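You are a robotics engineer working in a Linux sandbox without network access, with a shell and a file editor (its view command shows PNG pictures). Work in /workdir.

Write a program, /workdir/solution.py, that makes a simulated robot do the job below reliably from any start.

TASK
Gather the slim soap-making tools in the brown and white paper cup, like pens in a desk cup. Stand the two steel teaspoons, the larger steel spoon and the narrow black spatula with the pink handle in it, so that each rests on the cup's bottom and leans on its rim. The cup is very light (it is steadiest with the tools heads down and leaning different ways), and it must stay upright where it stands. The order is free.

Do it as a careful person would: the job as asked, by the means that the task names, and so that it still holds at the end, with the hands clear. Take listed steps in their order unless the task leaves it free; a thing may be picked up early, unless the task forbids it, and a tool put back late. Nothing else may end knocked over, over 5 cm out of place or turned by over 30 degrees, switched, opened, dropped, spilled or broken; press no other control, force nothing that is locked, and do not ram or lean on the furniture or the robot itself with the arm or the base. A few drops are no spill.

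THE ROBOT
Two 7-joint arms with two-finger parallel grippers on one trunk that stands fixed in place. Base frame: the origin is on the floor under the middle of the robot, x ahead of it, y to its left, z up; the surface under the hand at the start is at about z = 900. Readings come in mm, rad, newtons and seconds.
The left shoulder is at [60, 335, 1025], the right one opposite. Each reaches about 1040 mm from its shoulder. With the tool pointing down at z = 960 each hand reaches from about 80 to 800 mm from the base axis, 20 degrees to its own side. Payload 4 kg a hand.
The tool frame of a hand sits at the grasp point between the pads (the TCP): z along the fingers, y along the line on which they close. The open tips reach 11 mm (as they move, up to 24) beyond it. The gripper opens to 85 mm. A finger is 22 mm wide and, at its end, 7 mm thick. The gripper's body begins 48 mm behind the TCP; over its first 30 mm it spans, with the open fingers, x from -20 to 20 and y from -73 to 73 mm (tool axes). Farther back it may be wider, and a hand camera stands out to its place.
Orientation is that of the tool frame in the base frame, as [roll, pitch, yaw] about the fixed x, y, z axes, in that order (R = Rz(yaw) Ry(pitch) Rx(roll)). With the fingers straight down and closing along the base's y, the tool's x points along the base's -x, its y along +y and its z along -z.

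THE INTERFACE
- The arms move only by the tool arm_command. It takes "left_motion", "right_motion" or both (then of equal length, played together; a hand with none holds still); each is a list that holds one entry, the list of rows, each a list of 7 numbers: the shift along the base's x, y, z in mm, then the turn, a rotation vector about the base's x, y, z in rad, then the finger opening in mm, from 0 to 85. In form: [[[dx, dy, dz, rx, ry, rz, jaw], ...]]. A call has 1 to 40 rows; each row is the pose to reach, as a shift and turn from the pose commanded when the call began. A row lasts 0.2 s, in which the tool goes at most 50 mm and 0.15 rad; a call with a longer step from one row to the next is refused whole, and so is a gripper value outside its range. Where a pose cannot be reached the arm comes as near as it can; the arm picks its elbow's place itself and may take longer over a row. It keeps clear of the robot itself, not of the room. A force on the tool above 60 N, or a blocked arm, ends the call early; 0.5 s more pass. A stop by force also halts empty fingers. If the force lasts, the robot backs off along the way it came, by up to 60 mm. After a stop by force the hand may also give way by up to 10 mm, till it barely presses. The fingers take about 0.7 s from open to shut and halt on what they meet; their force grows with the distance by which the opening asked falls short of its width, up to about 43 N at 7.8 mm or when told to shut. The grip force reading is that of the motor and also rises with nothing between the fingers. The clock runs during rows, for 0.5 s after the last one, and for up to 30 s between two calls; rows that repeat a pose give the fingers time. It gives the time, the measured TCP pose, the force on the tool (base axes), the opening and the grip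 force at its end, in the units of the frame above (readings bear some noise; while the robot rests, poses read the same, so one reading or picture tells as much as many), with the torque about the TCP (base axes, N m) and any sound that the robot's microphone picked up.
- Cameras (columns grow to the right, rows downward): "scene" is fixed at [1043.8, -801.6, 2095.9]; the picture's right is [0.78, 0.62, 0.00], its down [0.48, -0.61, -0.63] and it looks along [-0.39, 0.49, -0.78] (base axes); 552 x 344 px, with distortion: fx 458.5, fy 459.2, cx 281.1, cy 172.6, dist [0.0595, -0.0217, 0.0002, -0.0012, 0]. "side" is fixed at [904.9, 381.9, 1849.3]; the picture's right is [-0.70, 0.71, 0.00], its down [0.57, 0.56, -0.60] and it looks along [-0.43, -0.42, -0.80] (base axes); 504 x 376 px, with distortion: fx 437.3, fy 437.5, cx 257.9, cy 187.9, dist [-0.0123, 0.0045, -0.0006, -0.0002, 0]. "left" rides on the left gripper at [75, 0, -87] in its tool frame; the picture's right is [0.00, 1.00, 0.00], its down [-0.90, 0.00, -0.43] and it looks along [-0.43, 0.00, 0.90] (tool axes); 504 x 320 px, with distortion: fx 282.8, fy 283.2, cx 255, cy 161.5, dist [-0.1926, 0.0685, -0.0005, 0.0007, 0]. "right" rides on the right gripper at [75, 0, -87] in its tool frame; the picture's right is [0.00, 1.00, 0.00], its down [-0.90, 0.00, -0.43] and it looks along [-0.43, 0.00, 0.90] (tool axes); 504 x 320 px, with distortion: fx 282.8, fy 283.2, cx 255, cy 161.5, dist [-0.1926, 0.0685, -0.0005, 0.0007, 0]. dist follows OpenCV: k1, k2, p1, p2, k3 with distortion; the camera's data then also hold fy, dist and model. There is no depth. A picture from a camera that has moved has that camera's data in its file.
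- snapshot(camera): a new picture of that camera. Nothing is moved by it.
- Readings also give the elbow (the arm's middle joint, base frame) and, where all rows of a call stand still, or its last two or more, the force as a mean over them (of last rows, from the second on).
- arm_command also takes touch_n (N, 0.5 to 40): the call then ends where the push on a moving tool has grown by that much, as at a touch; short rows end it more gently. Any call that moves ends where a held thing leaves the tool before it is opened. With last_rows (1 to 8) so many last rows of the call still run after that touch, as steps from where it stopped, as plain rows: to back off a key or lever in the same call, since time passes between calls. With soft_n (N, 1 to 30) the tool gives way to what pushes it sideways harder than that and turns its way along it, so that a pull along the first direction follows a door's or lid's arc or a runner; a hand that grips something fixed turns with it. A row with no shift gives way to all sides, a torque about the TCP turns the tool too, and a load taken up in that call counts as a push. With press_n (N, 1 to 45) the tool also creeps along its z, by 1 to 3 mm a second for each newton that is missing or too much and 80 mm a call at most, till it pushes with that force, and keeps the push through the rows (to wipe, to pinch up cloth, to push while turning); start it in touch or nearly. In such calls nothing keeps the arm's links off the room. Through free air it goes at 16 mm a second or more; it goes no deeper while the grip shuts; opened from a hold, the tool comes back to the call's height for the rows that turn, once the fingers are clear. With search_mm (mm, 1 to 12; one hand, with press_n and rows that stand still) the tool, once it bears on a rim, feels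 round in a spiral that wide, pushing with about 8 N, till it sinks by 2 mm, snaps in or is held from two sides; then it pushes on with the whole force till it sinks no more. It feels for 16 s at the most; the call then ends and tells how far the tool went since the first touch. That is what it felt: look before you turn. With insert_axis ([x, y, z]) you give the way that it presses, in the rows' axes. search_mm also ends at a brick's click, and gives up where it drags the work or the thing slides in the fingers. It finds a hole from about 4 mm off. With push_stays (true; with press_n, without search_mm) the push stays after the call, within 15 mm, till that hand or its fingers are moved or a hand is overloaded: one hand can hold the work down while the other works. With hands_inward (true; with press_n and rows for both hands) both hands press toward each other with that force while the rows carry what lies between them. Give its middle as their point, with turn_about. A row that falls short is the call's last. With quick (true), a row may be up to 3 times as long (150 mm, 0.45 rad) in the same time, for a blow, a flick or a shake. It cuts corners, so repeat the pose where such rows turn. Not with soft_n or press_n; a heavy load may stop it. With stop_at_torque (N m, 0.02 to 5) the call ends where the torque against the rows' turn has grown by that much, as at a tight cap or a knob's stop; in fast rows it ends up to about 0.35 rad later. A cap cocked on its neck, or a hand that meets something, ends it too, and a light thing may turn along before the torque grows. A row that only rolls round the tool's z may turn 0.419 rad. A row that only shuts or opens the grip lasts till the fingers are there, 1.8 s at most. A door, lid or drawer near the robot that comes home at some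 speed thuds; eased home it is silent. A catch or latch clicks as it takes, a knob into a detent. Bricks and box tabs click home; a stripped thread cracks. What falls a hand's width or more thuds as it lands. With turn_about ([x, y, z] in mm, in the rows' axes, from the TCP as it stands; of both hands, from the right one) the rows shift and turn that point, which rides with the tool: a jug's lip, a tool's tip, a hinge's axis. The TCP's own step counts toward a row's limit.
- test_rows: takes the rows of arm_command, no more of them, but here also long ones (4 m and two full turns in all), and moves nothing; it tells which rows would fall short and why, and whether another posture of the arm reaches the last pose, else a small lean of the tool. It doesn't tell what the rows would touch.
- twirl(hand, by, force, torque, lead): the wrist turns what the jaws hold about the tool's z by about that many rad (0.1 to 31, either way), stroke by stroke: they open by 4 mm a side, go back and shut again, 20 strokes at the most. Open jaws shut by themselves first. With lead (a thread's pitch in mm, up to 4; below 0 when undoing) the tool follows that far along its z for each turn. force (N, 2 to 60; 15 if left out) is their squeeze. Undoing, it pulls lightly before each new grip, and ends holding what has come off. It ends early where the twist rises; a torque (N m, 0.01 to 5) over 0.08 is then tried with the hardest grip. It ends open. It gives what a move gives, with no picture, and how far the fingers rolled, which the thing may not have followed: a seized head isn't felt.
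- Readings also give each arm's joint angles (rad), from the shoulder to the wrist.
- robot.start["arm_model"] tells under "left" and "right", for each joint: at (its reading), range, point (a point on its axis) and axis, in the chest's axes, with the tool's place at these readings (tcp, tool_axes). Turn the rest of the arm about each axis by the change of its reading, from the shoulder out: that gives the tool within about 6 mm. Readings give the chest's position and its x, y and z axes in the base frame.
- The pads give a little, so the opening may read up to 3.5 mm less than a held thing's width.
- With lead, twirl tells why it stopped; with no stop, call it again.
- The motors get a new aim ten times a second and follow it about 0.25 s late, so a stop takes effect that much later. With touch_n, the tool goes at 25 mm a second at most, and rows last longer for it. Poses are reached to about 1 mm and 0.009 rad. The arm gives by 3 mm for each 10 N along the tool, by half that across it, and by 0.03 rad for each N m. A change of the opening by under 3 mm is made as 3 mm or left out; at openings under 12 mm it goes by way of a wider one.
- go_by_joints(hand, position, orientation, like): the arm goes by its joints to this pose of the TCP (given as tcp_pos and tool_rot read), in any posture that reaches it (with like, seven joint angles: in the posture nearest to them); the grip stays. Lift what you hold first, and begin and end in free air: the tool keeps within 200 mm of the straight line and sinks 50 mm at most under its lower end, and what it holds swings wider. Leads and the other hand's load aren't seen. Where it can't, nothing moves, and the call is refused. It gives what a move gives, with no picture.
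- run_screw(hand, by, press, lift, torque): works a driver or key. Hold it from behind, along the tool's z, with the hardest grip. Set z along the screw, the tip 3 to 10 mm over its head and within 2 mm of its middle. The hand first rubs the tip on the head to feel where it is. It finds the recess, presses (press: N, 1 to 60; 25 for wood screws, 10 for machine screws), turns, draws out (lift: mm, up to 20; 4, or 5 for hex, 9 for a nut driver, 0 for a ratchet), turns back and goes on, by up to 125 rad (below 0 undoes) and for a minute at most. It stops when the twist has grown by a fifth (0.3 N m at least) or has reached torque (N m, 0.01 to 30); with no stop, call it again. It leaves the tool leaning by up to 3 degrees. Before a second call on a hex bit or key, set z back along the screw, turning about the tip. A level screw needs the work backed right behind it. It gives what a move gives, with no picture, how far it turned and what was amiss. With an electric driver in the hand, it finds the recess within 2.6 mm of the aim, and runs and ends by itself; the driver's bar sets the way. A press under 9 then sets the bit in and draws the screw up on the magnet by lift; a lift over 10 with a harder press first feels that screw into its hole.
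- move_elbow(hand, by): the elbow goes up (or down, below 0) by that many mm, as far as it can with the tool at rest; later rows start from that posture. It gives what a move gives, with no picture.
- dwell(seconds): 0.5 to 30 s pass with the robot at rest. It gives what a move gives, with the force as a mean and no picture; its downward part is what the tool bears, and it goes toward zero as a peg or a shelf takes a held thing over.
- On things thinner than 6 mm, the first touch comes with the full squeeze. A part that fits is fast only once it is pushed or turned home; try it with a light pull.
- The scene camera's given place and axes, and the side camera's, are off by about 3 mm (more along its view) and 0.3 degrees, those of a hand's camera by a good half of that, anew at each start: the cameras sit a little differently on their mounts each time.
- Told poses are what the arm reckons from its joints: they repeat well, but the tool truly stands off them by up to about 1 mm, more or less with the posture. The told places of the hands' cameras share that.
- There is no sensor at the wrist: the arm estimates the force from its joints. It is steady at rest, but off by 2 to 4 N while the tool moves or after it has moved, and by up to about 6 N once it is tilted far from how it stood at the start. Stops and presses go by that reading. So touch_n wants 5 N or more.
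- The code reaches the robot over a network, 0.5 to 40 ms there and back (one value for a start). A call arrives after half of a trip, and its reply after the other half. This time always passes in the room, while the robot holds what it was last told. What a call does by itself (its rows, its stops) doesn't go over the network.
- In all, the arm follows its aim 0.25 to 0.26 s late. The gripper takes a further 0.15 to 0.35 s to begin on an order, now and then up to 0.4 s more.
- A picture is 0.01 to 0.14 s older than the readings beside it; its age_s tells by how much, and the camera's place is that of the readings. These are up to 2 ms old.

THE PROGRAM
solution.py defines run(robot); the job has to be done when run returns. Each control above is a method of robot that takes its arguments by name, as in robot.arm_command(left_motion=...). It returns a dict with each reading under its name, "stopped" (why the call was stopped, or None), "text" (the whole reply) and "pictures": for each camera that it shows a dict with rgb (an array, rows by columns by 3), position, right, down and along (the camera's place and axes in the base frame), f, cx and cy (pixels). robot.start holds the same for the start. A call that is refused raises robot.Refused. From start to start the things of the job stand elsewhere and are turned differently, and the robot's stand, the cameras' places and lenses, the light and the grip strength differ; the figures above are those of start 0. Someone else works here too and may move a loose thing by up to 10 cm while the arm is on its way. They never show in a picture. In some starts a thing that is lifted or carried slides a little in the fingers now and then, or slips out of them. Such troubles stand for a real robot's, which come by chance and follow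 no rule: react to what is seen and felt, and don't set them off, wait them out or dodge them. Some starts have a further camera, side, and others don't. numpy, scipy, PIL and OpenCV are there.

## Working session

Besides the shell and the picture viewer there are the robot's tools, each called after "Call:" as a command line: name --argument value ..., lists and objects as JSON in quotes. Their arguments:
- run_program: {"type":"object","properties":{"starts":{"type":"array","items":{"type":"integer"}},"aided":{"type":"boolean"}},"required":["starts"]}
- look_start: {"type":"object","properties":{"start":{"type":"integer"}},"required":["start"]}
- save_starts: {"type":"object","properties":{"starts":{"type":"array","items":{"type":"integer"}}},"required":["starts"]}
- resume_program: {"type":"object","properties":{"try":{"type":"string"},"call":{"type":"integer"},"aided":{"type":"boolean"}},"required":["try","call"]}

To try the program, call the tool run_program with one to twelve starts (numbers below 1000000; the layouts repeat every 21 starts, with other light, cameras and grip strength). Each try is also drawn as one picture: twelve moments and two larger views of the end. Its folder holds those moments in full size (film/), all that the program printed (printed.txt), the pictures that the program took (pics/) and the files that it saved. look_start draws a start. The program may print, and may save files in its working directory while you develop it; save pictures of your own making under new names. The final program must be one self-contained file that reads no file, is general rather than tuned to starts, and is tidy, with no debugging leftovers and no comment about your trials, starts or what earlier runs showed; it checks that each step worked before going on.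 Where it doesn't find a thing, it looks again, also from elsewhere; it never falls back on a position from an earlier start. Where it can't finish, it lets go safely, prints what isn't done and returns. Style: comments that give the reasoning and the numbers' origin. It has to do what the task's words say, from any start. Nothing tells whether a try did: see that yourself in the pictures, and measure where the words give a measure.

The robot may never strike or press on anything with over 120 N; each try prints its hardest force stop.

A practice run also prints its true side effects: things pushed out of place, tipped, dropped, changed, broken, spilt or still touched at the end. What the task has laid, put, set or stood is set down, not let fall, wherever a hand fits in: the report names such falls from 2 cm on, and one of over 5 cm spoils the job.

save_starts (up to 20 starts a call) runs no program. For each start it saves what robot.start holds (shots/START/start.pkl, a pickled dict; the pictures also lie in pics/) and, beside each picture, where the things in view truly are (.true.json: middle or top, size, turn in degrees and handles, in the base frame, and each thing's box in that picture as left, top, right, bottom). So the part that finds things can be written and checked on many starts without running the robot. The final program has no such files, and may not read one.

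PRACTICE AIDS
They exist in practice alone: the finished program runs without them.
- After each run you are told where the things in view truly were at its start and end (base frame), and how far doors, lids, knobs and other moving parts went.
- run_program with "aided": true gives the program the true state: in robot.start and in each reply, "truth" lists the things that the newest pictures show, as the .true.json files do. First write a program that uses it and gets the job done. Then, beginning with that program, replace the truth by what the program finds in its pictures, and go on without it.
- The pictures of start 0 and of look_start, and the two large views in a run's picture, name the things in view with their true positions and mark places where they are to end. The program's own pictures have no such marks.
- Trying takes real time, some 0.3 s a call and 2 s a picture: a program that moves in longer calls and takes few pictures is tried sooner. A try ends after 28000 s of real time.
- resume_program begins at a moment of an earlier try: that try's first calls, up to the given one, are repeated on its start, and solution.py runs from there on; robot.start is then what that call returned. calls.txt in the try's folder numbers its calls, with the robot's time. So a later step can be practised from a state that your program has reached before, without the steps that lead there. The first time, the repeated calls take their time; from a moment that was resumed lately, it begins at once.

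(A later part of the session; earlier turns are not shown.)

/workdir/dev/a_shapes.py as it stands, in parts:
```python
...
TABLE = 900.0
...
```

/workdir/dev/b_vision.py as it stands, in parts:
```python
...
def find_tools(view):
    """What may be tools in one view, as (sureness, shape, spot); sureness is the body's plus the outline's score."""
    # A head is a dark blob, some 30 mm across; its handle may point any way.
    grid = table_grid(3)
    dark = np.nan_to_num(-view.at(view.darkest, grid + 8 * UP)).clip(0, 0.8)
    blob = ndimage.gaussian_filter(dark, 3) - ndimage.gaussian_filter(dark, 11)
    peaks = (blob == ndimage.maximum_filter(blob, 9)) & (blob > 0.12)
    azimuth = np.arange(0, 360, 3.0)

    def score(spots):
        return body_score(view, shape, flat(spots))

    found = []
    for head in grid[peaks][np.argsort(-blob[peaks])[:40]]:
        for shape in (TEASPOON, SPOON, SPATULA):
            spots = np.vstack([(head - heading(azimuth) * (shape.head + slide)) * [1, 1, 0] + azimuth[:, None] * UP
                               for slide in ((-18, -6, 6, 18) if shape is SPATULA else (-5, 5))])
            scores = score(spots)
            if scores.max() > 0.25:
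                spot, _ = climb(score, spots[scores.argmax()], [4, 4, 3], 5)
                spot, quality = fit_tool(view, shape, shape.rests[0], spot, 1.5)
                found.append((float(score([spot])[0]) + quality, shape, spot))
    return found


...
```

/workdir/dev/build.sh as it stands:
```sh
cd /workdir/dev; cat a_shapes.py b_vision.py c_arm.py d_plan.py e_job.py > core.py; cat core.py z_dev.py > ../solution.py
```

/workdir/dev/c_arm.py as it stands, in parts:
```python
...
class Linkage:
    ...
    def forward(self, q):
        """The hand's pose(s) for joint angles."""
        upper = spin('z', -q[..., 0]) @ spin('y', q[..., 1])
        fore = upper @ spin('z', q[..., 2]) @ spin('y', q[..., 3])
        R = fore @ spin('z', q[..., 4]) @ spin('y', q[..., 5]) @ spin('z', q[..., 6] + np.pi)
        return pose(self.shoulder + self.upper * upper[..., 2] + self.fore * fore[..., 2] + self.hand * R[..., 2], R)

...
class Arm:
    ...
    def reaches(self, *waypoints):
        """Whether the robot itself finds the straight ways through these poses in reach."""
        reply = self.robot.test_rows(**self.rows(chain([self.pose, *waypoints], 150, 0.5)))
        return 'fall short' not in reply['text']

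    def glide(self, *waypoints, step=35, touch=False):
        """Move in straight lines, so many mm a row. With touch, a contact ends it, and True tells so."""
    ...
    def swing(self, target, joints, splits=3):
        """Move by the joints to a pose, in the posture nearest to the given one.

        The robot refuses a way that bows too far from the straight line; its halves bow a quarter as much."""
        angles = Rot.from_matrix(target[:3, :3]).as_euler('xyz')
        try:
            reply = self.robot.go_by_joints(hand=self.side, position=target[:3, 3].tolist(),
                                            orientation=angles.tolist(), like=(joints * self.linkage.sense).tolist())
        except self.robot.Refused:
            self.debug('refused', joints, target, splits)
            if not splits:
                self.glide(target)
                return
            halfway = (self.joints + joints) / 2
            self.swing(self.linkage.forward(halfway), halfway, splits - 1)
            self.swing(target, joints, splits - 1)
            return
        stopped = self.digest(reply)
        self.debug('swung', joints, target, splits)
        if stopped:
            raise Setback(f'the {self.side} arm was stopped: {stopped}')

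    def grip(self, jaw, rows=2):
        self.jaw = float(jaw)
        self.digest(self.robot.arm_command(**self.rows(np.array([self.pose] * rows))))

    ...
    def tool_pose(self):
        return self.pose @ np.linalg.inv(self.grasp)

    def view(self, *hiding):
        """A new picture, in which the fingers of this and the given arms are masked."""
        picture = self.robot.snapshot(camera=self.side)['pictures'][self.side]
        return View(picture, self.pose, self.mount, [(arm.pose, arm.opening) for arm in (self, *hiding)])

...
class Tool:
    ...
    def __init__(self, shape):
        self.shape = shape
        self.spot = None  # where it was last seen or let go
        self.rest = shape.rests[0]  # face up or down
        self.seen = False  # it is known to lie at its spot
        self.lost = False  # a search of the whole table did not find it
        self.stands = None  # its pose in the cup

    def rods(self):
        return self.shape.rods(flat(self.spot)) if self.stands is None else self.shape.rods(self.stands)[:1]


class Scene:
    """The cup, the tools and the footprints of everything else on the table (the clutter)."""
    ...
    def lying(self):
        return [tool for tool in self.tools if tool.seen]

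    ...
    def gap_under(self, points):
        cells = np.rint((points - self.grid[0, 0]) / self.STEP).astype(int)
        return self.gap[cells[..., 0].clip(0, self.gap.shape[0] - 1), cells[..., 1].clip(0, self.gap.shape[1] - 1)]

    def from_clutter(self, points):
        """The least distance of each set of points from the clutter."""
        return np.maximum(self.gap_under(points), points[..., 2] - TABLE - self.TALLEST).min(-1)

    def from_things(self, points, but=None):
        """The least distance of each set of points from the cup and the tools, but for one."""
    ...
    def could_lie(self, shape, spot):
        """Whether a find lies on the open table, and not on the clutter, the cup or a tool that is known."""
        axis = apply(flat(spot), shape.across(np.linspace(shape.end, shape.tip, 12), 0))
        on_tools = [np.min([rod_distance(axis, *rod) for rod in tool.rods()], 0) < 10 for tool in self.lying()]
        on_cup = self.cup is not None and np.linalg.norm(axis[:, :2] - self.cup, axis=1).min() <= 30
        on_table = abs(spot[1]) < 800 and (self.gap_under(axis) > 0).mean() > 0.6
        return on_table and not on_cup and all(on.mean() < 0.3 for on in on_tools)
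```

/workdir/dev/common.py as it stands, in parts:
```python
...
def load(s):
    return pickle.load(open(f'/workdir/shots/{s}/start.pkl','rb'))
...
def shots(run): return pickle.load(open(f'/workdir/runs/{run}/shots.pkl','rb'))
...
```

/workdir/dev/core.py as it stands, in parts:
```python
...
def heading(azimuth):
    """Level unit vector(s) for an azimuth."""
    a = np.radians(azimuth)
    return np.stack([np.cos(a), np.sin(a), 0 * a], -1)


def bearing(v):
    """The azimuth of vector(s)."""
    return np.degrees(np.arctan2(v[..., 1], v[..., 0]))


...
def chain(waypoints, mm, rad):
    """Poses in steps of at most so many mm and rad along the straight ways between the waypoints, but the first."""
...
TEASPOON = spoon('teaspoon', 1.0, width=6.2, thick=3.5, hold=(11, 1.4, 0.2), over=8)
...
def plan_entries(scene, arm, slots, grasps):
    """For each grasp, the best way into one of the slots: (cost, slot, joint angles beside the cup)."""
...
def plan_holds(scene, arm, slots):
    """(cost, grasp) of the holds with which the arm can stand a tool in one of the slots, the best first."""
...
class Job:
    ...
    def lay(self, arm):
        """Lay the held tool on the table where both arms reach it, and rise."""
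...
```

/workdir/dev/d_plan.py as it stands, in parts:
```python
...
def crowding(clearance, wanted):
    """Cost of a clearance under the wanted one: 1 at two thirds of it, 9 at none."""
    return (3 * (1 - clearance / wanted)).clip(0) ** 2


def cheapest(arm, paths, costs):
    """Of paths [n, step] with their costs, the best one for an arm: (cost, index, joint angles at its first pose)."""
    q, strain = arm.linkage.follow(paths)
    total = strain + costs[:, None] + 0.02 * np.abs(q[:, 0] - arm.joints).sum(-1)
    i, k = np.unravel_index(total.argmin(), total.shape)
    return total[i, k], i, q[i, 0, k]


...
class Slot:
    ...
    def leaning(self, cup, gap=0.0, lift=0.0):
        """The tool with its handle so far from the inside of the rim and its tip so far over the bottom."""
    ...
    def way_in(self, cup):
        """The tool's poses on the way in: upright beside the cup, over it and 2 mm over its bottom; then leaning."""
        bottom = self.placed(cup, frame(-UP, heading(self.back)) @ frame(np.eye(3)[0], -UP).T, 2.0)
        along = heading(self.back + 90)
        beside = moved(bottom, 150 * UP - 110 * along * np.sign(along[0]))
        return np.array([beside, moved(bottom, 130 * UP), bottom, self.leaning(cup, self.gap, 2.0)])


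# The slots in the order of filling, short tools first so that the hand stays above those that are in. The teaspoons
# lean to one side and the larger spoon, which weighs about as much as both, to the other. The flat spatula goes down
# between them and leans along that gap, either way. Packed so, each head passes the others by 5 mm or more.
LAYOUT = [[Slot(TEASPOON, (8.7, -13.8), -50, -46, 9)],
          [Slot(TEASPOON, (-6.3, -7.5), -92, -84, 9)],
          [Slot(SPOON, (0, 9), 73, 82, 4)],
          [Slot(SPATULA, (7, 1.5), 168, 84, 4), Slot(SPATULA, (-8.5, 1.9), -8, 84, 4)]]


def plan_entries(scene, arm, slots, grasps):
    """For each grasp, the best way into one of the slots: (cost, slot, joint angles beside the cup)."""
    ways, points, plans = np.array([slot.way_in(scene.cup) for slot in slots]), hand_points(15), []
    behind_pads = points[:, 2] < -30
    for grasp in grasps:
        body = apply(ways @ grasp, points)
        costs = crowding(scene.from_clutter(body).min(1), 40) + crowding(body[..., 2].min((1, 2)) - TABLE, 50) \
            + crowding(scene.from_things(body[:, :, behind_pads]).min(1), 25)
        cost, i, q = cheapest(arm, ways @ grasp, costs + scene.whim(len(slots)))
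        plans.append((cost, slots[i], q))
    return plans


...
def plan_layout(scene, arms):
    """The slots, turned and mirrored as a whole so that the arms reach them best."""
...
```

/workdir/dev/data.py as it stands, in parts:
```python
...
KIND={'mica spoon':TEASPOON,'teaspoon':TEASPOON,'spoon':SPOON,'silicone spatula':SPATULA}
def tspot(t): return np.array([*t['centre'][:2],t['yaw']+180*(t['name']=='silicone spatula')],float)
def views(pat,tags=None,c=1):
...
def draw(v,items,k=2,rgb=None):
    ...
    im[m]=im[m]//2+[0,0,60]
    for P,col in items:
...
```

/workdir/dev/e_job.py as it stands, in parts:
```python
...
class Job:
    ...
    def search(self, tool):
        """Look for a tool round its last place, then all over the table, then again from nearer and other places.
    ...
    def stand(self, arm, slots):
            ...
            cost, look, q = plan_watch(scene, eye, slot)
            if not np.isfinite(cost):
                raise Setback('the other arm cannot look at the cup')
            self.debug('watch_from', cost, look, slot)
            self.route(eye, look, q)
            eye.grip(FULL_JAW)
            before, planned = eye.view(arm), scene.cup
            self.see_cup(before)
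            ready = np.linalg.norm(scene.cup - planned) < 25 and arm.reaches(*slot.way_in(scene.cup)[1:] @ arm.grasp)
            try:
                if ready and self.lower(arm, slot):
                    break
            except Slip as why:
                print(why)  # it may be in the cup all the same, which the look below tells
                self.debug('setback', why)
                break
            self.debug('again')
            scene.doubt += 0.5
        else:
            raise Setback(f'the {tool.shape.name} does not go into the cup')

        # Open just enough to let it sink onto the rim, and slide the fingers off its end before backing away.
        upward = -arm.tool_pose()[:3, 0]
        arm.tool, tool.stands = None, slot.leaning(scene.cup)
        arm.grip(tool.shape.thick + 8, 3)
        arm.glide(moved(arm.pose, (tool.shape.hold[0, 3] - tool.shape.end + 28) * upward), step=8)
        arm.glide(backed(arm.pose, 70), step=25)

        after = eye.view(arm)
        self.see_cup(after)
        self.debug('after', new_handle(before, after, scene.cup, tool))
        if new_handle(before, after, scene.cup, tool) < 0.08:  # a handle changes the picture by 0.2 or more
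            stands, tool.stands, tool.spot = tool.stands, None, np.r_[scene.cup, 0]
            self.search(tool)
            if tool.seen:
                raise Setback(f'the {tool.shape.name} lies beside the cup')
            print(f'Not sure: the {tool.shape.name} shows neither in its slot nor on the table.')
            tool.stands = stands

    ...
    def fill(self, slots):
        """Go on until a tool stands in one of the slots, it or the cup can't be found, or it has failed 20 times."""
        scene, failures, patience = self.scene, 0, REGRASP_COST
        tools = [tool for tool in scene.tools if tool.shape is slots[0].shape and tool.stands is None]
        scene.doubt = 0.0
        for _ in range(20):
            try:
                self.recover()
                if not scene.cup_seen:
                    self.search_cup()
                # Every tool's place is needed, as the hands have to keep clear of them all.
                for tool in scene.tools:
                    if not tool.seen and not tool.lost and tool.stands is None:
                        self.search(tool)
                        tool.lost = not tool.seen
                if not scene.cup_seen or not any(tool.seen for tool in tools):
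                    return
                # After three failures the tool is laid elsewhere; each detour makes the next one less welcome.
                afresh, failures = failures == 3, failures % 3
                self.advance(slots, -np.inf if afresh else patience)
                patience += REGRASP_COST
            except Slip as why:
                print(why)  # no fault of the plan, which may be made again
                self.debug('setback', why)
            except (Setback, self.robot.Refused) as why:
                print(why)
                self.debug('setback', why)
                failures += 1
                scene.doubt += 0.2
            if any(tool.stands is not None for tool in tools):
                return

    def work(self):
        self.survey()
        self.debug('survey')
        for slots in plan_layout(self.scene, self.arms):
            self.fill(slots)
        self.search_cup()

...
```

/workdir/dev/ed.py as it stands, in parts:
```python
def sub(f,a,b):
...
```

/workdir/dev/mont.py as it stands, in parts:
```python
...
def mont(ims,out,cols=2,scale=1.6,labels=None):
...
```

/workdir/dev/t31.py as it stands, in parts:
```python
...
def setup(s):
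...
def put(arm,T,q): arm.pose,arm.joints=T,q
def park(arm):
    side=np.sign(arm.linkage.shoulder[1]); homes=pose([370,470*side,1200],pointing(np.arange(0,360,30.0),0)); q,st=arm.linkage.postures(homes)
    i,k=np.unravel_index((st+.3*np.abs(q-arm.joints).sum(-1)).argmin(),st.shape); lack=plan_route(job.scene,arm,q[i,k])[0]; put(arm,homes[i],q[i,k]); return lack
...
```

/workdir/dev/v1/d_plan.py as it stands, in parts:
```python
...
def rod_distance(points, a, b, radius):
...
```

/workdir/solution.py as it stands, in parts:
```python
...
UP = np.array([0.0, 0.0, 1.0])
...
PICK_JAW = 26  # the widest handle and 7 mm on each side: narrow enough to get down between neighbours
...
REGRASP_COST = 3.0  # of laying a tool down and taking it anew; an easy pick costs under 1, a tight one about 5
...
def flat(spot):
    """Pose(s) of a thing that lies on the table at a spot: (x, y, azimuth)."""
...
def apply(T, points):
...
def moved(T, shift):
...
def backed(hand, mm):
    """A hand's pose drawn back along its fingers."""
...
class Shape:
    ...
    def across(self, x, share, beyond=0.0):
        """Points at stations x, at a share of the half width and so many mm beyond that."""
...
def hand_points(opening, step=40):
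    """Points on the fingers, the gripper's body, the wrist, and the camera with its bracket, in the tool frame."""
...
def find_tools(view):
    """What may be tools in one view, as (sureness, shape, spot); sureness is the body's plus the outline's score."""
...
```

View /workdir/dev/m.png

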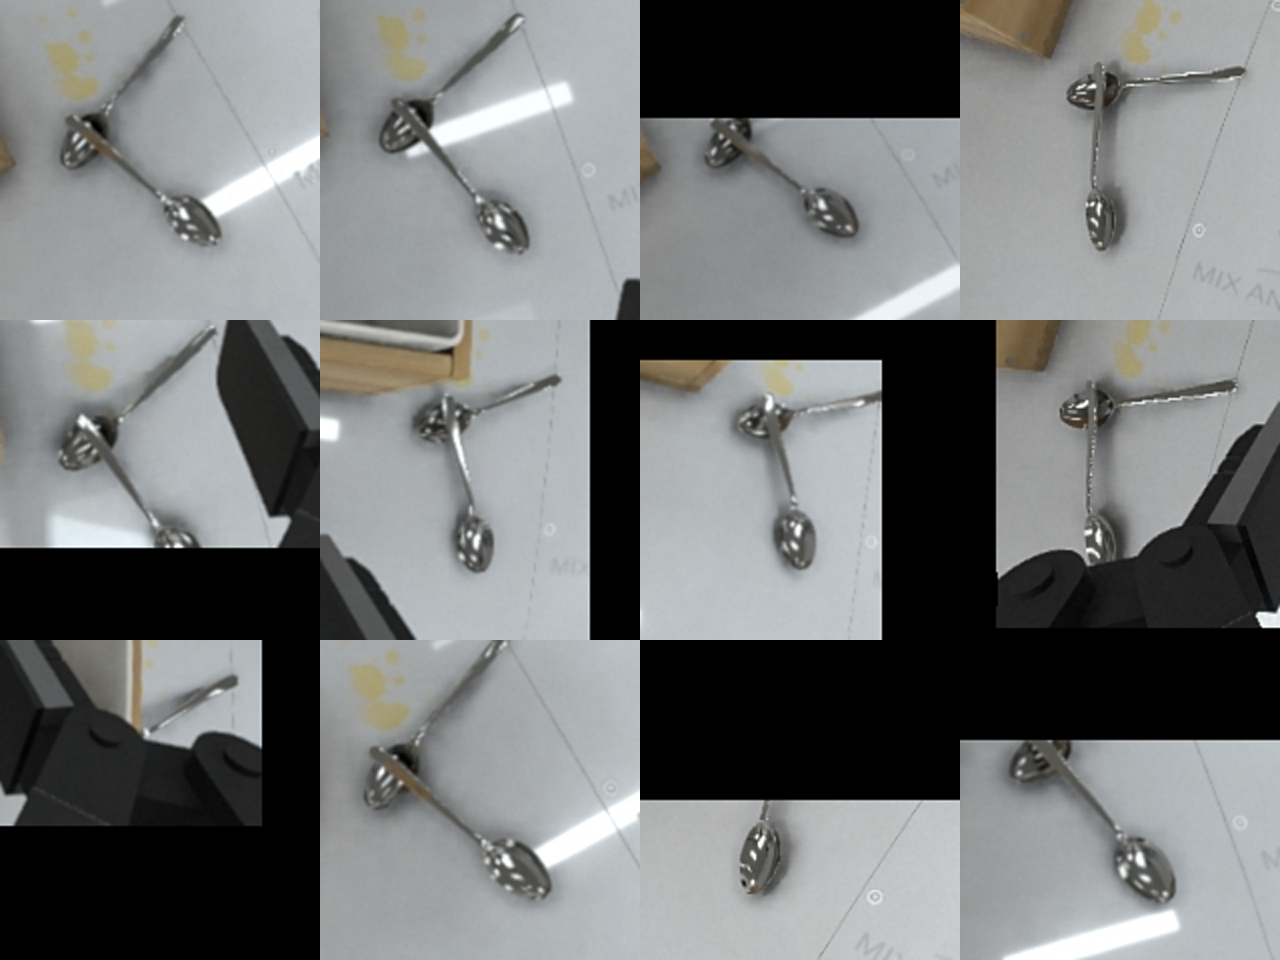

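```bash
cd /workdir/dev; cat > p2.py <<'EOF'
from ed import sub
# a find may lie across a known tool
sub('c_arm.py','''        """Whether a find lies on the open table, and not on the clutter, the cup or a tool that is known."""
        axis = apply(flat(spot), shape.across(np.linspace(shape.end, shape.tip, 12), 0))
        on_tools = [np.min([rod_distance(axis, *rod) for rod in tool.rods()], 0) < 10 for tool in self.lying()]
        on_cup = self.cup is not None and np.linalg.norm(axis[:, :2] - self.cup, axis=1).min() <= 30
        on_table = abs(spot[1]) < 800 and (self.gap_under(axis) > 0).mean() > 0.6
        return on_table and not on_cup and all(on.mean() < 0.3 for on in on_tools)
''','''        """Whether a find lies on the open table, and is not part of the clutter, the cup or a tool that is known."""
        axis = apply(flat(spot), shape.across(np.linspace(shape.end, shape.tip, 12), 0))
        for tool in self.lying():
            on_handle, on_head = [rod_distance(axis, *rod) < 10 for rod in tool.rods()]
            # It may have fallen across that tool, but it can't share its head or half its length.
            if on_head[-3:].sum() > 1 or (on_handle | on_head).mean() >= 0.5:
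                return False
        on_cup = self.cup is not None and np.linalg.norm(axis[:, :2] - self.cup, axis=1).min() <= 30
        return not on_cup and abs(spot[1]) < 800 and (self.gap_under(axis) > 0).mean() > 0.6
''')
sub('c_arm.py','''        self.lost = False  # a search of the whole table did not find it
''','')
sub('c_arm.py','''            if not splits:
                self.glide(target)
                return
            halfway = (self.joints + joints) / 2
            self.swing(self.linkage.forward(halfway), halfway, splits - 1)
            self.swing(target, joints, splits - 1)
            return
''','''            if splits:
                halfway = (self.joints + joints) / 2
                self.swing(self.linkage.forward(halfway), halfway, splits - 1)
                self.swing(target, joints, splits - 1)
            else:
                self.glide(target)
            return
''')
sub('c_arm.py','''        The robot refuses a way that bows too far from the straight line; its halves bow a quarter as much."""''',
'''        A way that the robot refuses is gone in halves. Rows leave the posture to the robot, which can swing the
        elbow far where the wrist flips, so they only serve for a piece too short for that."""''')
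# the way out of the cup is planned and tested too
sub('d_plan.py','''        return np.array([beside, moved(bottom, 130 * UP), bottom, self.leaning(cup, self.gap, 2.0)])
''','''        return np.array([beside, moved(bottom, 130 * UP), bottom, self.leaning(cup, self.gap, 2.0)])

    def way_out(self, hand, grasp):
        """The poses of a hand that has let go: slid up the handle till the pads are 17 mm off it, then backed away."""
        upward = -(hand @ np.linalg.inv(grasp))[:3, 0]
        off = moved(hand, (self.shape.hold[0, 3] - self.shape.end + 28) * upward)
        return np.array([off, backed(off, 70)])

    def path(self, cup, grasp):
        """The hand's poses on the way in and out again."""
        hands = self.way_in(cup) @ grasp
        return np.concatenate([hands, self.way_out(hands[-1], grasp)])
''')
sub('d_plan.py','''    ways, points, plans = np.array([slot.way_in(scene.cup) for slot in slots]), hand_points(15), []
    behind_pads = points[:, 2] < -30
    for grasp in grasps:
        body = apply(ways @ grasp, points)
''','''    points, plans = hand_points(15), []
    behind_pads = points[:, 2] < -30
    for grasp in grasps:
        paths = np.array([slot.path(scene.cup, grasp) for slot in slots])
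        body = apply(paths, points)
''')
sub('d_plan.py','cheapest(arm, ways @ grasp, costs','cheapest(arm, paths, costs')
sub('e_job.py','''arm.reaches(*slot.way_in(scene.cup)[1:] @ arm.grasp)''','''arm.reaches(*slot.path(scene.cup, arm.grasp)[1:])''')
sub('e_job.py','''        upward = -arm.tool_pose()[:3, 0]
        arm.tool, tool.stands = None, slot.leaning(scene.cup)
        arm.grip(tool.shape.thick + 8, 3)
        arm.glide(moved(arm.pose, (tool.shape.hold[0, 3] - tool.shape.end + 28) * upward), step=8)
        arm.glide(backed(arm.pose, 70), step=25)
''','''        arm.tool, tool.stands = None, slot.leaning(scene.cup)
        arm.grip(tool.shape.thick + 8, 3)
        try:
            arm.glide(slot.way_out(arm.pose, arm.grasp)[0], step=8)
        except Setback as why:
            print(why)
            arm.grip(PICK_JAW)  # the handle is still between the fingers, which must not drag it along
        arm.glide(backed(arm.pose, 70), step=25)
''')
# a lost tool is looked for again for each slot, and empty slots get a second round
sub('e_job.py','''        """Go on until a tool stands in one of the slots, it or the cup can't be found, or it has failed 20 times."""
        scene, failures, patience = self.scene, 0, REGRASP_COST
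''','''        """Go on until a tool stands in one of the slots (True), it or the cup is lost, or it has failed 20 times."""
        scene, failures, patience, lost = self.scene, 0, REGRASP_COST, []
''')
sub('e_job.py','''                    if not tool.seen and not tool.lost and tool.stands is None:
                        self.search(tool)
                        tool.lost = not tool.seen
                if not scene.cup_seen or not any(tool.seen for tool in tools):
                    return
''','''                    if not tool.seen and tool.stands is None and tool not in lost:
                        self.search(tool)
                        if not tool.seen:
                            lost.append(tool)
                if not scene.cup_seen or not any(tool.seen for tool in tools):
                    break
''')
sub('e_job.py','''            if any(tool.stands is not None for tool in tools):
                return
''','''            if any(tool.stands is not None for tool in tools):
                return True
        return False
''')
sub('e_job.py','''        for slots in plan_layout(self.scene, self.arms):
            self.fill(slots)
''','''        empty = plan_layout(self.scene, self.arms)
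        for _ in range(2):  # a tool that others hid or hemmed in may lie free the second time round
            empty = [slots for slots in empty if not self.fill(slots)]
''')
EOF
python3 p2.py; sh build.sh; cp final_028.py ../solution.py
cat > t50.py <<'EOF'
# false finds that pass could_lie, by the old and the new rule, in the pictures that had the truth beside them
from data import *
import sys
from multiprocessing import Pool
def old(sc,shape,spot):
    axis = apply(flat(spot), shape.across(np.linspace(shape.end, shape.tip, 12), 0))
    on_tools = [np.min([rod_distance(axis, *rod) for rod in tool.rods()], 0) < 10 for tool in sc.lying()]
    on_cup = sc.cup is not None and np.linalg.norm(axis[:, :2] - sc.cup, axis=1).min() <= 30
    return abs(spot[1]) < 800 and (sc.gap_under(axis) > 0).mean() > 0.6 and not on_cup and all(on.mean() < 0.3 for on in on_tools)
def one(pat):
    out=[]; n=0; known={}
    for run,i,s,sh,v in views(pat):
        for t in sh['truth'] or []: known[t['name']]=t
        if sh['tag']!='view' or sh['cam'] not in('left','right') or v.pos[2]<1180 or not sh['truth'] or 'used paper cup' not in known: continue
        sc=Scene(); d=pickle.load(open(f'/workdir/runs/{run}/scene.pkl','rb')); sc.gap=d['gap']; sc.cup=np.array(known['used paper cup']['centre'][:2])
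        for tool,k in zip(sc.tools,KIND):
            if k in known and known[k]['centre'][2]<925: tool.spot,tool.seen=tspot(known[k]),True
        n+=1
        for sure,shape,spot in find_tools(v):
            if sure>0.85:
                a,b=old(sc,shape,spot),sc.could_lie(shape,spot)
                if a or b: out.append((run,i,shape.name,round(sure,2),spot.round().tolist(),bool(a),bool(b)))
    return n,out
if __name__=='__main__':
    runs=[os.path.basename(r) for p in sys.argv[1:] for r in sorted(glob.glob('/workdir/runs/'+p)) if os.path.exists(r+'/shots.pkl')]
    with Pool(os.cpu_count()) as p: res=p.map(one,runs)
    print(len(runs),'runs',sum(r[0] for r in res),'views')
    for r in res:
        for o in r[1]: print(o)
EOF
nproc; time timeout 550 python3 t50.py '031*' '030*' '027*' '025*' | tail -40
```

```text
2
20 runs 0 views
real	0m15.764s
user	0m27.840s
sys	0m1.518s
```

```bash
cd /workdir/dev; python3 - <<'EOF'
from data import *
from collections import Counter
print(Counter((s['tag'],s['cam'] in('left','right')) for s in shots('031_start57')))
EOF
sed -i "s/sh\['tag'\]!='view'/sh['tag']!='look_down'/" t50.py; time timeout 560 python3 t50.py '031*' '030*' '027*' '025*' | tail -50
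```

```text
Counter({('look_down', True): 44, ('watch', True): 18, ('rest', True): 4, ('shut', True): 4, ('held', True): 3, ('taken', True): 3, ('stand', True): 3, ('over', True): 3, ('down', True): 3, ('leant', True): 3, ('after', True): 3, ('survey', False): 2, ('search_cup', False): 2})
20 runs 334 views
('031_start48', 1, 'teaspoon', 0.88, [797.0, 265.0, 176.0], True, True)
('031_start57', 48, 'teaspoon', 0.9, [910.0, -111.0, 237.0], True, True)
('030_start120', 3, 'teaspoon', 0.9, [980.0, 367.0, 178.0], True, True)
('027_start105', 3, 'teaspoon', 0.91, [1005.0, 366.0, 180.0], True, True)
('027_start105', 3, 'larger spoon', 0.88, [1025.0, 365.0, 180.0], True, True)
('027_start111', 8, 'teaspoon', 1.25, [955.0, -797.0, 206.0], True, True)
('027_start111', 8, 'teaspoon', 1.32, [967.0, -791.0, 204.0], True, True)
('027_start115', 3, 'teaspoon', 0.96, [982.0, 434.0, 181.0], True, True)
('027_start115', 3, 'larger spoon', 0.91, [990.0, 426.0, 188.0], True, True)
('027_start115', 3, 'larger spoon', 0.89, [964.0, 436.0, 179.0], True, True)
('025_start21', 3, 'teaspoon', 0.94, [1007.0, 367.0, 179.0], True, True)
('025_start21', 3, 'larger spoon', 0.85, [1020.0, 369.0, 178.0], True, True)
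('025_start41', 3, 'teaspoon', 0.94, [938.0, 494.0, 188.0], True, True)
('025_start41', 3, 'larger spoon', 0.86, [958.0, 491.0, 187.0], True, True)
('025_start41', 8, 'teaspoon', 1.26, [914.0, -791.0, 204.0], True, True)
('025_start41', 8, 'teaspoon', 1.0, [931.0, -782.0, 202.0], True, True)
('025_start48', 1, 'teaspoon', 0.88, [796.0, 265.0, 176.0], True, True)
('025_start52', 3, 'teaspoon', 0.99, [983.0, 432.0, 183.0], True, True)
('025_start52', 3, 'larger spoon', 0.87, [965.0, 436.0, 179.0], True, True)
('025_start52', 3, 'larger spoon', 0.87, [964.0, 436.0, 179.0], True, True)
('025_start60', 3, 'teaspoon', 0.91, [1133.0, 502.0, 205.0], True, True)
real	3m26.504s
user	6m27.932s
sys	0m3.713s
```

```bash
cd /workdir/dev; cat > t51.py <<'EOF'
from data import *
ims=[]
for pat,k,sp in (('027_start111',8,[955,-797,206]),('025_start41',8,[914,-791,204]),('025_start52',3,[983,432,183]),('031_start48',1,[797,265,176])):
    for run,i,s,sh,v in views(pat):
        if i==k: ims.append(draw(v,[(apply(flat(sp),TEASPOON.outline[::4]),(255,0,0))],1))
mont(ims,'m.png',2,1.25)
EOF
python3 t51.py; cat > t52.py <<'EOF'
# a teaspoon that comes last: how near the hand gets to the taller handles
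import t31
from t31 import *
for s in eval(sys.argv[1]):
    job,m=setup(s); sc=job.scene; lay=plan_layout(sc,job.arms); o=f'{s} '
    for last in (1,2):
        for k,(t,slots) in enumerate(zip(sc.tools,lay)):
            t.seen=False; t.stands=None
        for k,(t,slots) in enumerate(zip(sc.tools,lay)):
            if k!=last: t.stands=min((plan_entries(sc,a,slots,[g])[0] for a in job.arms for c,g in plan_holds(sc,a,slots)[:1]),key=lambda p:p[0])[1].leaning(sc.cup)
        c,g,B=min(((c,g,a) for a in job.arms for c,g in plan_holds(sc,a,lay[last])[:1]),key=lambda p:p[0])
        slot=lay[last][0]; P=chain(slot.path(sc.cup,g),10,.1); pts=hand_points(15,15)
        rods=[r for t in sc.tools if t.stands is not None for r in t.rods()]
        room=min(rod_distance(apply(P,pts),*r).min() for r in rods)
        o+=f'| last {last}: cost {c:.1f} {B.side} phi {bearing(g[:3,2]):.0f} room {room:.0f} '
    print(o,flush=True)
EOF
timeout 500 python3 t52.py "[0,3,6,9,12,15,18]"
```

```text
0 | last 1: cost 12.1 right phi -85 room -10 | last 2: cost 8.8 left phi 45 room -1 
3 | last 1: cost 11.9 left phi -85 room -10 | last 2: cost 15.5 left phi 75 room -9 
6 | last 1: cost 12.0 right phi -85 room -10 | last 2: cost 8.8 left phi 45 room -1 
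9 | last 1: cost 11.9 right phi -85 room -10 | last 2: cost 13.9 left phi 45 room -1 
12 | last 1: cost 12.1 left phi -85 room -10 | last 2: cost 12.6 left phi 45 room -1 
15 | last 1: cost 11.9 right phi -85 room -10 | last 2: cost 15.8 right phi 75 room -9 
18 | last 1: cost 0.3 right phi -55 room 11 | last 2: cost 0.1 left phi 55 room 30 
```

View /workdir/dev/m.png

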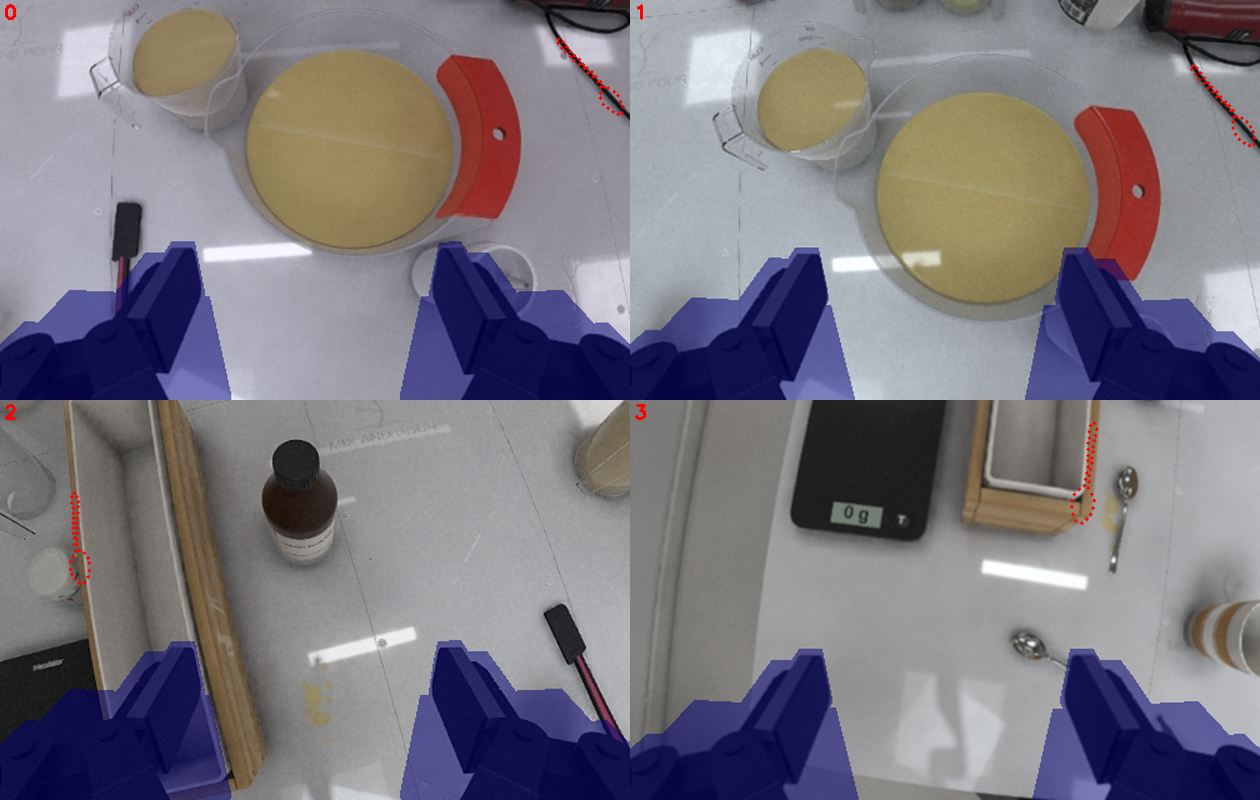

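```bash
cd /workdir/dev; cat > t53.py <<'EOF'
# in the first survey: each tool's best true find within a distance of the camera, and the false finds' distances
from data import *
import sys
from multiprocessing import Pool
def one(pat):
    known={}; F=[]
    for run,i,s,sh,v in views(pat):
        if i>=12 or sh['tag']!='look_down': break
        for t in sh['truth'] or []: known.setdefault(t['name'],t)
        F+=[(sure,shape,spot,np.linalg.norm(np.r_[spot[:2]+heading(spot[2])[:2]*shape.head,900]-v.pos)) for sure,shape,spot in find_tools(v)]
    true=lambda f,k: k in known and KIND[k] is f[1] and np.linalg.norm(f[2][:2]-known[k]['centre'][:2])<12
    best=[[round(max([f[0] for f in F if true(f,k) and f[3]<d],default=0),2) for k in KIND] for d in(9999,600,560)]
    near=lambda f: min(np.linalg.norm(f[2][:2]-known[k]['centre'][:2]) for k in KIND if k in known)<70
    return pat,best,[(round(f[0],2),int(f[3])) for f in F if f[0]>1.0 and not near(f)]
if __name__=='__main__':
    runs={}
    for p in sys.argv[1:]:
        for r in sorted(glob.glob('/workdir/runs/'+p)):
            if os.path.exists(r+'/shots.pkl'): runs.setdefault(int(r.split('start')[1])%21,os.path.basename(r))
    with Pool(2) as p:
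        for pat,best,false in p.imap(one,runs.values()): print(pat,'min',[min(b) for b in best],false,flush=True)
EOF
time timeout 570 python3 t53.py '027*' '025*' '031*' '024*' '023*' '022*' '021*'
```

```text
027_start105 min [1.45, 1.45, 1.45] [(1.06, 460)]
027_start111 min [1.22, 1.22, 1.22] [(1.25, 622), (1.32, 620)]
027_start112 min [1.24, 1.24, 1.24] [(1.0, 468), (1.15, 431), (1.09, 439)]
027_start115 min [1.52, 1.52, 1.52] [(1.14, 429), (1.13, 428), (1.07, 527), (1.01, 442)]
025_start23 min [1.41, 1.41, 1.41] []
025_start24 min [1.49, 1.49, 1.49] [(1.04, 424), (1.02, 480)]
025_start41 min [1.43, 1.43, 1.43] [(1.0, 429), (1.26, 604), (1.0, 600)]
025_start60 min [1.5, 1.5, 1.5] [(1.04, 461)]
031_start36 min [1.51, 1.51, 1.51] [(1.0, 561), (1.1, 433)]
024_start26 min [1.34, 1.34, 1.34] [(1.08, 432)]
024_start29 min [1.47, 1.47, 1.47] [(1.11, 416), (1.04, 416), (1.04, 622), (1.13, 617)]
024_start38 min [1.55, 1.55, 1.45] [(1.11, 527), (1.13, 431), (1.05, 436), (1.05, 475)]
023_start22 min [1.33, 1.33, 1.33] [(1.1, 449), (1.02, 427), (1.08, 427), (1.02, 523), (1.05, 441), (1.0, 444), (1.0, 543), (1.02, 498)]
023_start25 min [1.49, 1.49, 1.49] [(1.01, 440), (1.03, 557)]
023_start35 min [1.51, 1.51, 1.45] [(1.07, 425), (1.09, 425)]
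023_start40 min [1.38, 1.38, 1.38] [(1.01, 419), (1.01, 442), (1.02, 466)]
022_start11 min [1.4, 1.4, 1.4] [(1.02, 453), (1.05, 457)]
022_start12 min [1.46, 1.46, 1.46] [(1.04, 426), (1.08, 425)]
022_start16 min [1.47, 1.47, 1.47] [(1.02, 420), (1.02, 446)]
021_start13 min [1.35, 1.35, 1.35] [(1.17, 619)]
021_start9 min [1.43, 1.43, 1.43] [(1.03, 472), (1.05, 416), (1.06, 416), (1.01, 494), (1.22, 615)]
real	2m50.644s
user	5m17.413s
sys	0m3.926s
```

```bash
cd /workdir/dev; cat > p3.py <<'EOF'
from ed import sub
sub('b_vision.py','''    peaks = (blob == ndimage.maximum_filter(blob, 9)) & (blob > 0.12)
''','''    near = np.linalg.norm(grid - view.pos, axis=-1) < 580  # farther off, a cord looks like a spoon
    peaks = (blob == ndimage.maximum_filter(blob, 9)) & (blob > 0.12) & near
''')
sub('d_plan.py','''        costs = crowding(scene.from_clutter(body).min(1), 40) + crowding(body[..., 2].min((1, 2)) - TABLE, 50) \\
            + crowding(scene.from_things(body[:, :, behind_pads]).min(1), 25)
''','''        room = scene.from_things(body[:, :, behind_pads]).min(1)
        costs = crowding(scene.from_clutter(body).min(1), 40) + crowding(body[..., 2].min((1, 2)) - TABLE, 50) \\
            + np.where(room > 5, crowding(room, 25), np.inf)  # a brush against a handle could tip the cup
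''')
EOF
python3 p3.py; sh build.sh; cp final_028.py ../solution.py; awk 'length>120{print FILENAME": "FNR}' a_shapes.py b_vision.py c_arm.py d_plan.py e_job.py; sed -i 's/^def park(arm):/job=None\ndef park(arm):/' t31.py; timeout 560 python3 t31.py "[0,1,2,3,4,5,6,7,8,9,10]" | cut -c1-150 | grep -v "^$" | awk '{print}' | cut -c1-62
```

```text
0 map [483.   6.] backs [-76, -114, 52, 54] 4.0s
   teas l pick 0.1 (best 0.1) t-1 c-1 hold 0.3 | meet 1.7 [ 76
   teas l pick 0.2 (best 0.2) t-1 c-1 hold 0.1 | meet 1.1 [ 52
   larg r pick 0.1 (best 0.1) t-1 c-1 hold 0.2 | meet 1.6 [ 58
   spat r pick 1.2 (best 1.2) t-42 c-1 hold 1.4 | meet 2.6 [ 7
1  [646. 147.] backs [-36, -74, 92, 94] 4.1s
   teas l pick 0.1 (best 0.1) t-1 c-1 hold 1.8 | meet 2.8 [ 46
   teas l pick 1.5 (best 1.5) t12 c-1 hold 0.1 | meet 1.2 [ 46
   larg r pick 0.7 (best 0.5) t15 c1 hold 14.3 | meet 14.9 [ 5
   spat r pick 8.8 (best 8.8) t-54 c-1 hold 0.2 | meet 1.8 [ 5
2 map [751.  51.] backs [-36, -74, 92, 94] 4.3s
   teas l pick 0.2 (best 0.1) t-1 c-1 hold 1.8 | meet 3.0 [ 52
   teas l pick 0.2 (best 0.1) t-1 c-1 hold 0.2 | meet 1.0 [ 52
   larg r pick 0.1 (best 0.1) t-1 c-1 hold 7.0 | meet 7.9 [ 52
   spat r pick 0.3 (best 0.3) t-1 c-1 hold 0.1 | meet 0.9 [ 52
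3 map [886.   0.] backs [-66, -104, 62, 64] 4.3s
   teas l pick 0.4 (best 0.4) t1 c1 hold 0.4 | meet 1.4 [ 520.
   teas l pick 0.7 (best 0.5) t12 c-1 hold 0.6 | meet 1.5 [ 52
   larg r pick 0.2 (best 0.2) t-1 c-1 hold 0.4 | meet 1.2 [ 52
   spat r pick 0.1 (best 0.1) t-1 c-1 hold 0.6 | meet 1.7 [ 52
4  [745. -60.] backs [-46, -84, 82, 84] 4.4s
   teas l pick 0.1 (best 0.1) t-1 c-1 hold 0.1 | meet 1.0 [ 52
   teas l pick 8.2 (best 8.2) t-12 c1 hold 0.2 | meet 1.4 [ 52
   larg r pick 0.1 (best 0.1) t-1 c-1 hold 0.1 | meet 1.2 [ 52
   spat r pick 0.5 (best 0.5) t-15 c-1 hold 0.1 | meet 1.2 [ 5
5  [ 597. -102.] backs [-46, -84, 82, 84] 4.1s
   teas l pick 0.4 (best 0.4) t1 c1 hold 0.1 | meet 1.2 [ 460.
   teas l pick 0.7 (best 0.7) t1 c1 hold 0.3 | meet 1.3 [ 460.
   larg r pick 0.1 (best 0.1) t-1 c-1 hold 0.2 | meet 1.3 [ 46
   spat r pick 0.8 (best 0.8) t-30 c-1 hold 0.2 | meet 1.6 [ 5
6 map [619.  70.] backs [-76, -114, 52, 54] 4.1s
   teas l pick 0.1 (best 0.1) t-1 c-1 hold 0.2 | meet 1.3 [ 52
   teas r pick 9.8 (best 9.8) t54 c1 hold 1.0 | meet 16.2 [ 46
   larg r pick 0.4 (best 0.4) t-1 c-1 hold 0.1 | meet 1.3 [ 52
   spat r pick 0.7 (best 0.7) t15 c1 hold 0.5 | meet 1.4 [ 580
7 map [750. -26.] backs [-76, -114, 52, 54] 4.2s
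   teas l pick 0.4 (best 0.4) t-1 c-1 hold 0.2 | meet 1.3 [ 46
   teas l pick 5.4 (best 5.4) t-1 c-1 hold 0.1 | meet 1.3 [ 46
   larg r pick 0.3 (best 0.1) t1 c1 hold 0.1 | meet 0.7 [ 520.
   spat r pick 0.2 (best 0.2) t-1 c-1 hold 0.4 | meet 1.5 [ 52
8  [675.  99.] backs [-26, -64, 102, 104] 4.1s
   teas l pick 0.1 (best 0.1) t-1 c-1 hold 1.8 | meet 3.1 [ 70
   teas l pick 0.2 (best 0.2) t-1 c-1 hold 0.2 | meet 1.6 [ 52
   larg r pick 0.1 (best 0.1) t-1 c-1 hold 0.3 | meet 1.1 [ 52
   spat r pick 1.7 (best 1.7) t-42 c-1 hold 0.0 | meet 1.4 [ 5
9 map [783. 165.] backs [-16, -54, 112, 114] 4.2s
   teas l pick 0.4 (best 0.4) t-1 c-1 hold 3.6 | meet 4.3 [ 52
   teas l pick 4.7 (best 4.7) t-54 c-1 hold 0.1 | meet 1.6 [ 5
   larg r pick 0.7 (best 0.7) t-15 c-1 hold 3.3 | meet 4.3 [ 6
   spat r pick 0.1 (best 0.1) t-1 c-1 hold 0.2 | meet 1.1 [ 52
10  [540. -69.] backs [-26, -64, 102, 104] 4.0s
   teas l pick 0.1 (best 0.1) t-1 c-1 hold 0.1 | meet 1.6 [ 70
   teas l pick 0.6 (best 0.6) t1 c1 hold 0.3 | meet 2.1 [ 400.
   larg r pick 0.1 (best 0.1) t-1 c-1 hold 0.1 | meet 1.7 [ 76
   spat r pick 0.3 (best 0.3) t1 c1 hold 0.1 | meet 1.2 [ 700.
```

```bash
cd /workdir/dev; timeout 560 python3 t31.py "[11,12,13,14,15,16,17,18,19,20]" | cut -c1-62
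```

```text
11 map [607.   8.] backs [-76, -114, 52, 54] 4.2s
   teas l pick 0.3 (best 0.3) t-1 c-1 hold 0.4 | meet 1.4 [ 52
   teas l pick 0.3 (best 0.3) t1 c1 hold 0.1 | meet 1.1 [ 520.
   larg r pick 0.1 (best 0.1) t-1 c-1 hold 0.1 | meet 1.3 [ 52
   spat r pick 0.8 (best 0.8) t-1 c-1 hold 0.5 | meet 1.8 [ 58
12 map [747. 111.] backs [-16, -54, 112, 114] 4.1s
   teas l pick 0.1 (best 0.1) t-1 c-1 hold 3.4 | meet 4.4 [ 52
   teas l pick 0.3 (best 0.1) t-1 c-1 hold 0.6 | meet 1.2 [ 52
   larg r pick 0.2 (best 0.2) t-1 c-1 hold 2.6 | meet 3.7 [ 52
   spat r pick 0.1 (best 0.1) t-1 c-1 hold 0.2 | meet 1.1 [ 52
13 map [733. 170.] backs [-26, -64, 102, 104] 4.2s
   teas l pick 0.1 (best 0.1) t-1 c-1 hold 1.9 | meet 2.8 [ 52
   teas l pick 0.4 (best 0.4) t-1 c-1 hold 0.2 | meet 0.9 [ 52
   larg r pick 0.3 (best 0.3) t-1 c-1 hold 1.7 | meet 2.6 [ 52
   spat r pick 0.4 (best 0.4) t-1 c-1 hold 0.2 | meet 1.2 [ 52
14 map [791. 127.] backs [-26, -64, 102, 104] 3.9s
   teas l pick 0.1 (best 0.1) t-1 c-1 hold 1.6 | meet 2.5 [ 52
   teas l pick 0.3 (best 0.3) t-1 c-1 hold 0.2 | meet 1.0 [ 52
   larg r pick 0.4 (best 0.4) t-1 c-1 hold 12.7 | meet 13.3 [ 
   spat r pick 0.3 (best 0.3) t-1 c-1 hold 0.1 | meet 1.0 [ 52
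15 map [ 869. -118.] backs [-56, -94, 72, 74] 4.2s
   teas l pick 0.2 (best 0.2) t-1 c-1 hold 0.1 | meet 0.9 [ 52
   teas l pick 2.9 (best 2.9) t-1 c-1 hold 0.1 | meet 1.0 [ 58
   larg r pick 0.1 (best 0.1) t-1 c-1 hold 1.0 | meet 2.0 [ 52
   spat r pick 0.1 (best 0.1) t-1 c-1 hold 0.6 | meet 1.5 [ 52
16 map [867.  15.] backs [-46, -84, 82, 84] 3.8s
   teas l pick 0.1 (best 0.1) t-1 c-1 hold 1.5 | meet 2.4 [ 52
   teas l pick 0.5 (best 0.5) t1 c1 hold 0.1 | meet 0.9 [ 520.
   larg r pick 0.3 (best 0.3) t1 c1 hold 1.5 | meet 2.4 [ 520.
   spat r pick 0.5 (best 0.5) t-15 c-1 hold 0.5 | meet 1.5 [ 5
17  [768. -51.] backs [-46, -84, 82, 84] 4.1s
   teas l pick 0.1 (best 0.1) t-1 c-1 hold 0.1 | meet 1.0 [ 46
   teas l pick 3.9 (best 3.9) t-1 c-1 hold 0.2 | meet 1.0 [ 52
   larg r pick 0.1 (best 0.1) t-1 c-1 hold 0.1 | meet 1.2 [ 52
   spat r pick 0.4 (best 0.4) t-15 c-1 hold 0.2 | meet 1.2 [ 5
18  [ 678. -232.] backs [-56, -94, 72, 74] 4.0s
   teas l pick 0.2 (best 0.2) t-1 c-1 hold 0.1 | meet 1.0 [ 52
   teas l pick 1.7 (best 1.7) t42 c1 hold 0.3 | meet 13.0 [ 52
   larg r pick 0.1 (best 0.1) t-1 c-1 hold 0.1 | meet 1.1 [ 52
   spat r pick 0.1 (best 0.1) t-1 c-1 hold 0.3 | meet 1.6 [ 52
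19  [882. -30.] backs [-46, -84, 82, 84] 4.1s
   teas l pick 0.2 (best 0.2) t-1 c-1 hold 0.8 | meet 1.9 [ 52
   teas r pick 2.7 (best 2.7) t-54 c-1 hold 1.2 | meet 2.7 [ 5
   larg r pick 0.1 (best 0.1) t-1 c-1 hold 0.7 | meet 1.7 [ 58
   spat r pick 0.1 (best 0.1) t-1 c-1 hold 0.6 | meet 1.2 [ 52
20  [614. -17.] backs [-46, -84, 82, 84] 4.4s
   teas l pick 0.5 (best 0.5) t-12 c1 hold 0.1 | meet 1.5 [ 46
   teas l pick 0.6 (best 0.6) t-15 c-1 hold 0.1 | meet 1.5 [ 4
   larg r pick 0.3 (best 0.3) t-1 c-1 hold 0.2 | meet 1.1 [ 46
   spat r pick 0.2 (best 0.2) t-1 c-1 hold 0.1 | meet 1.3 [ 46
```

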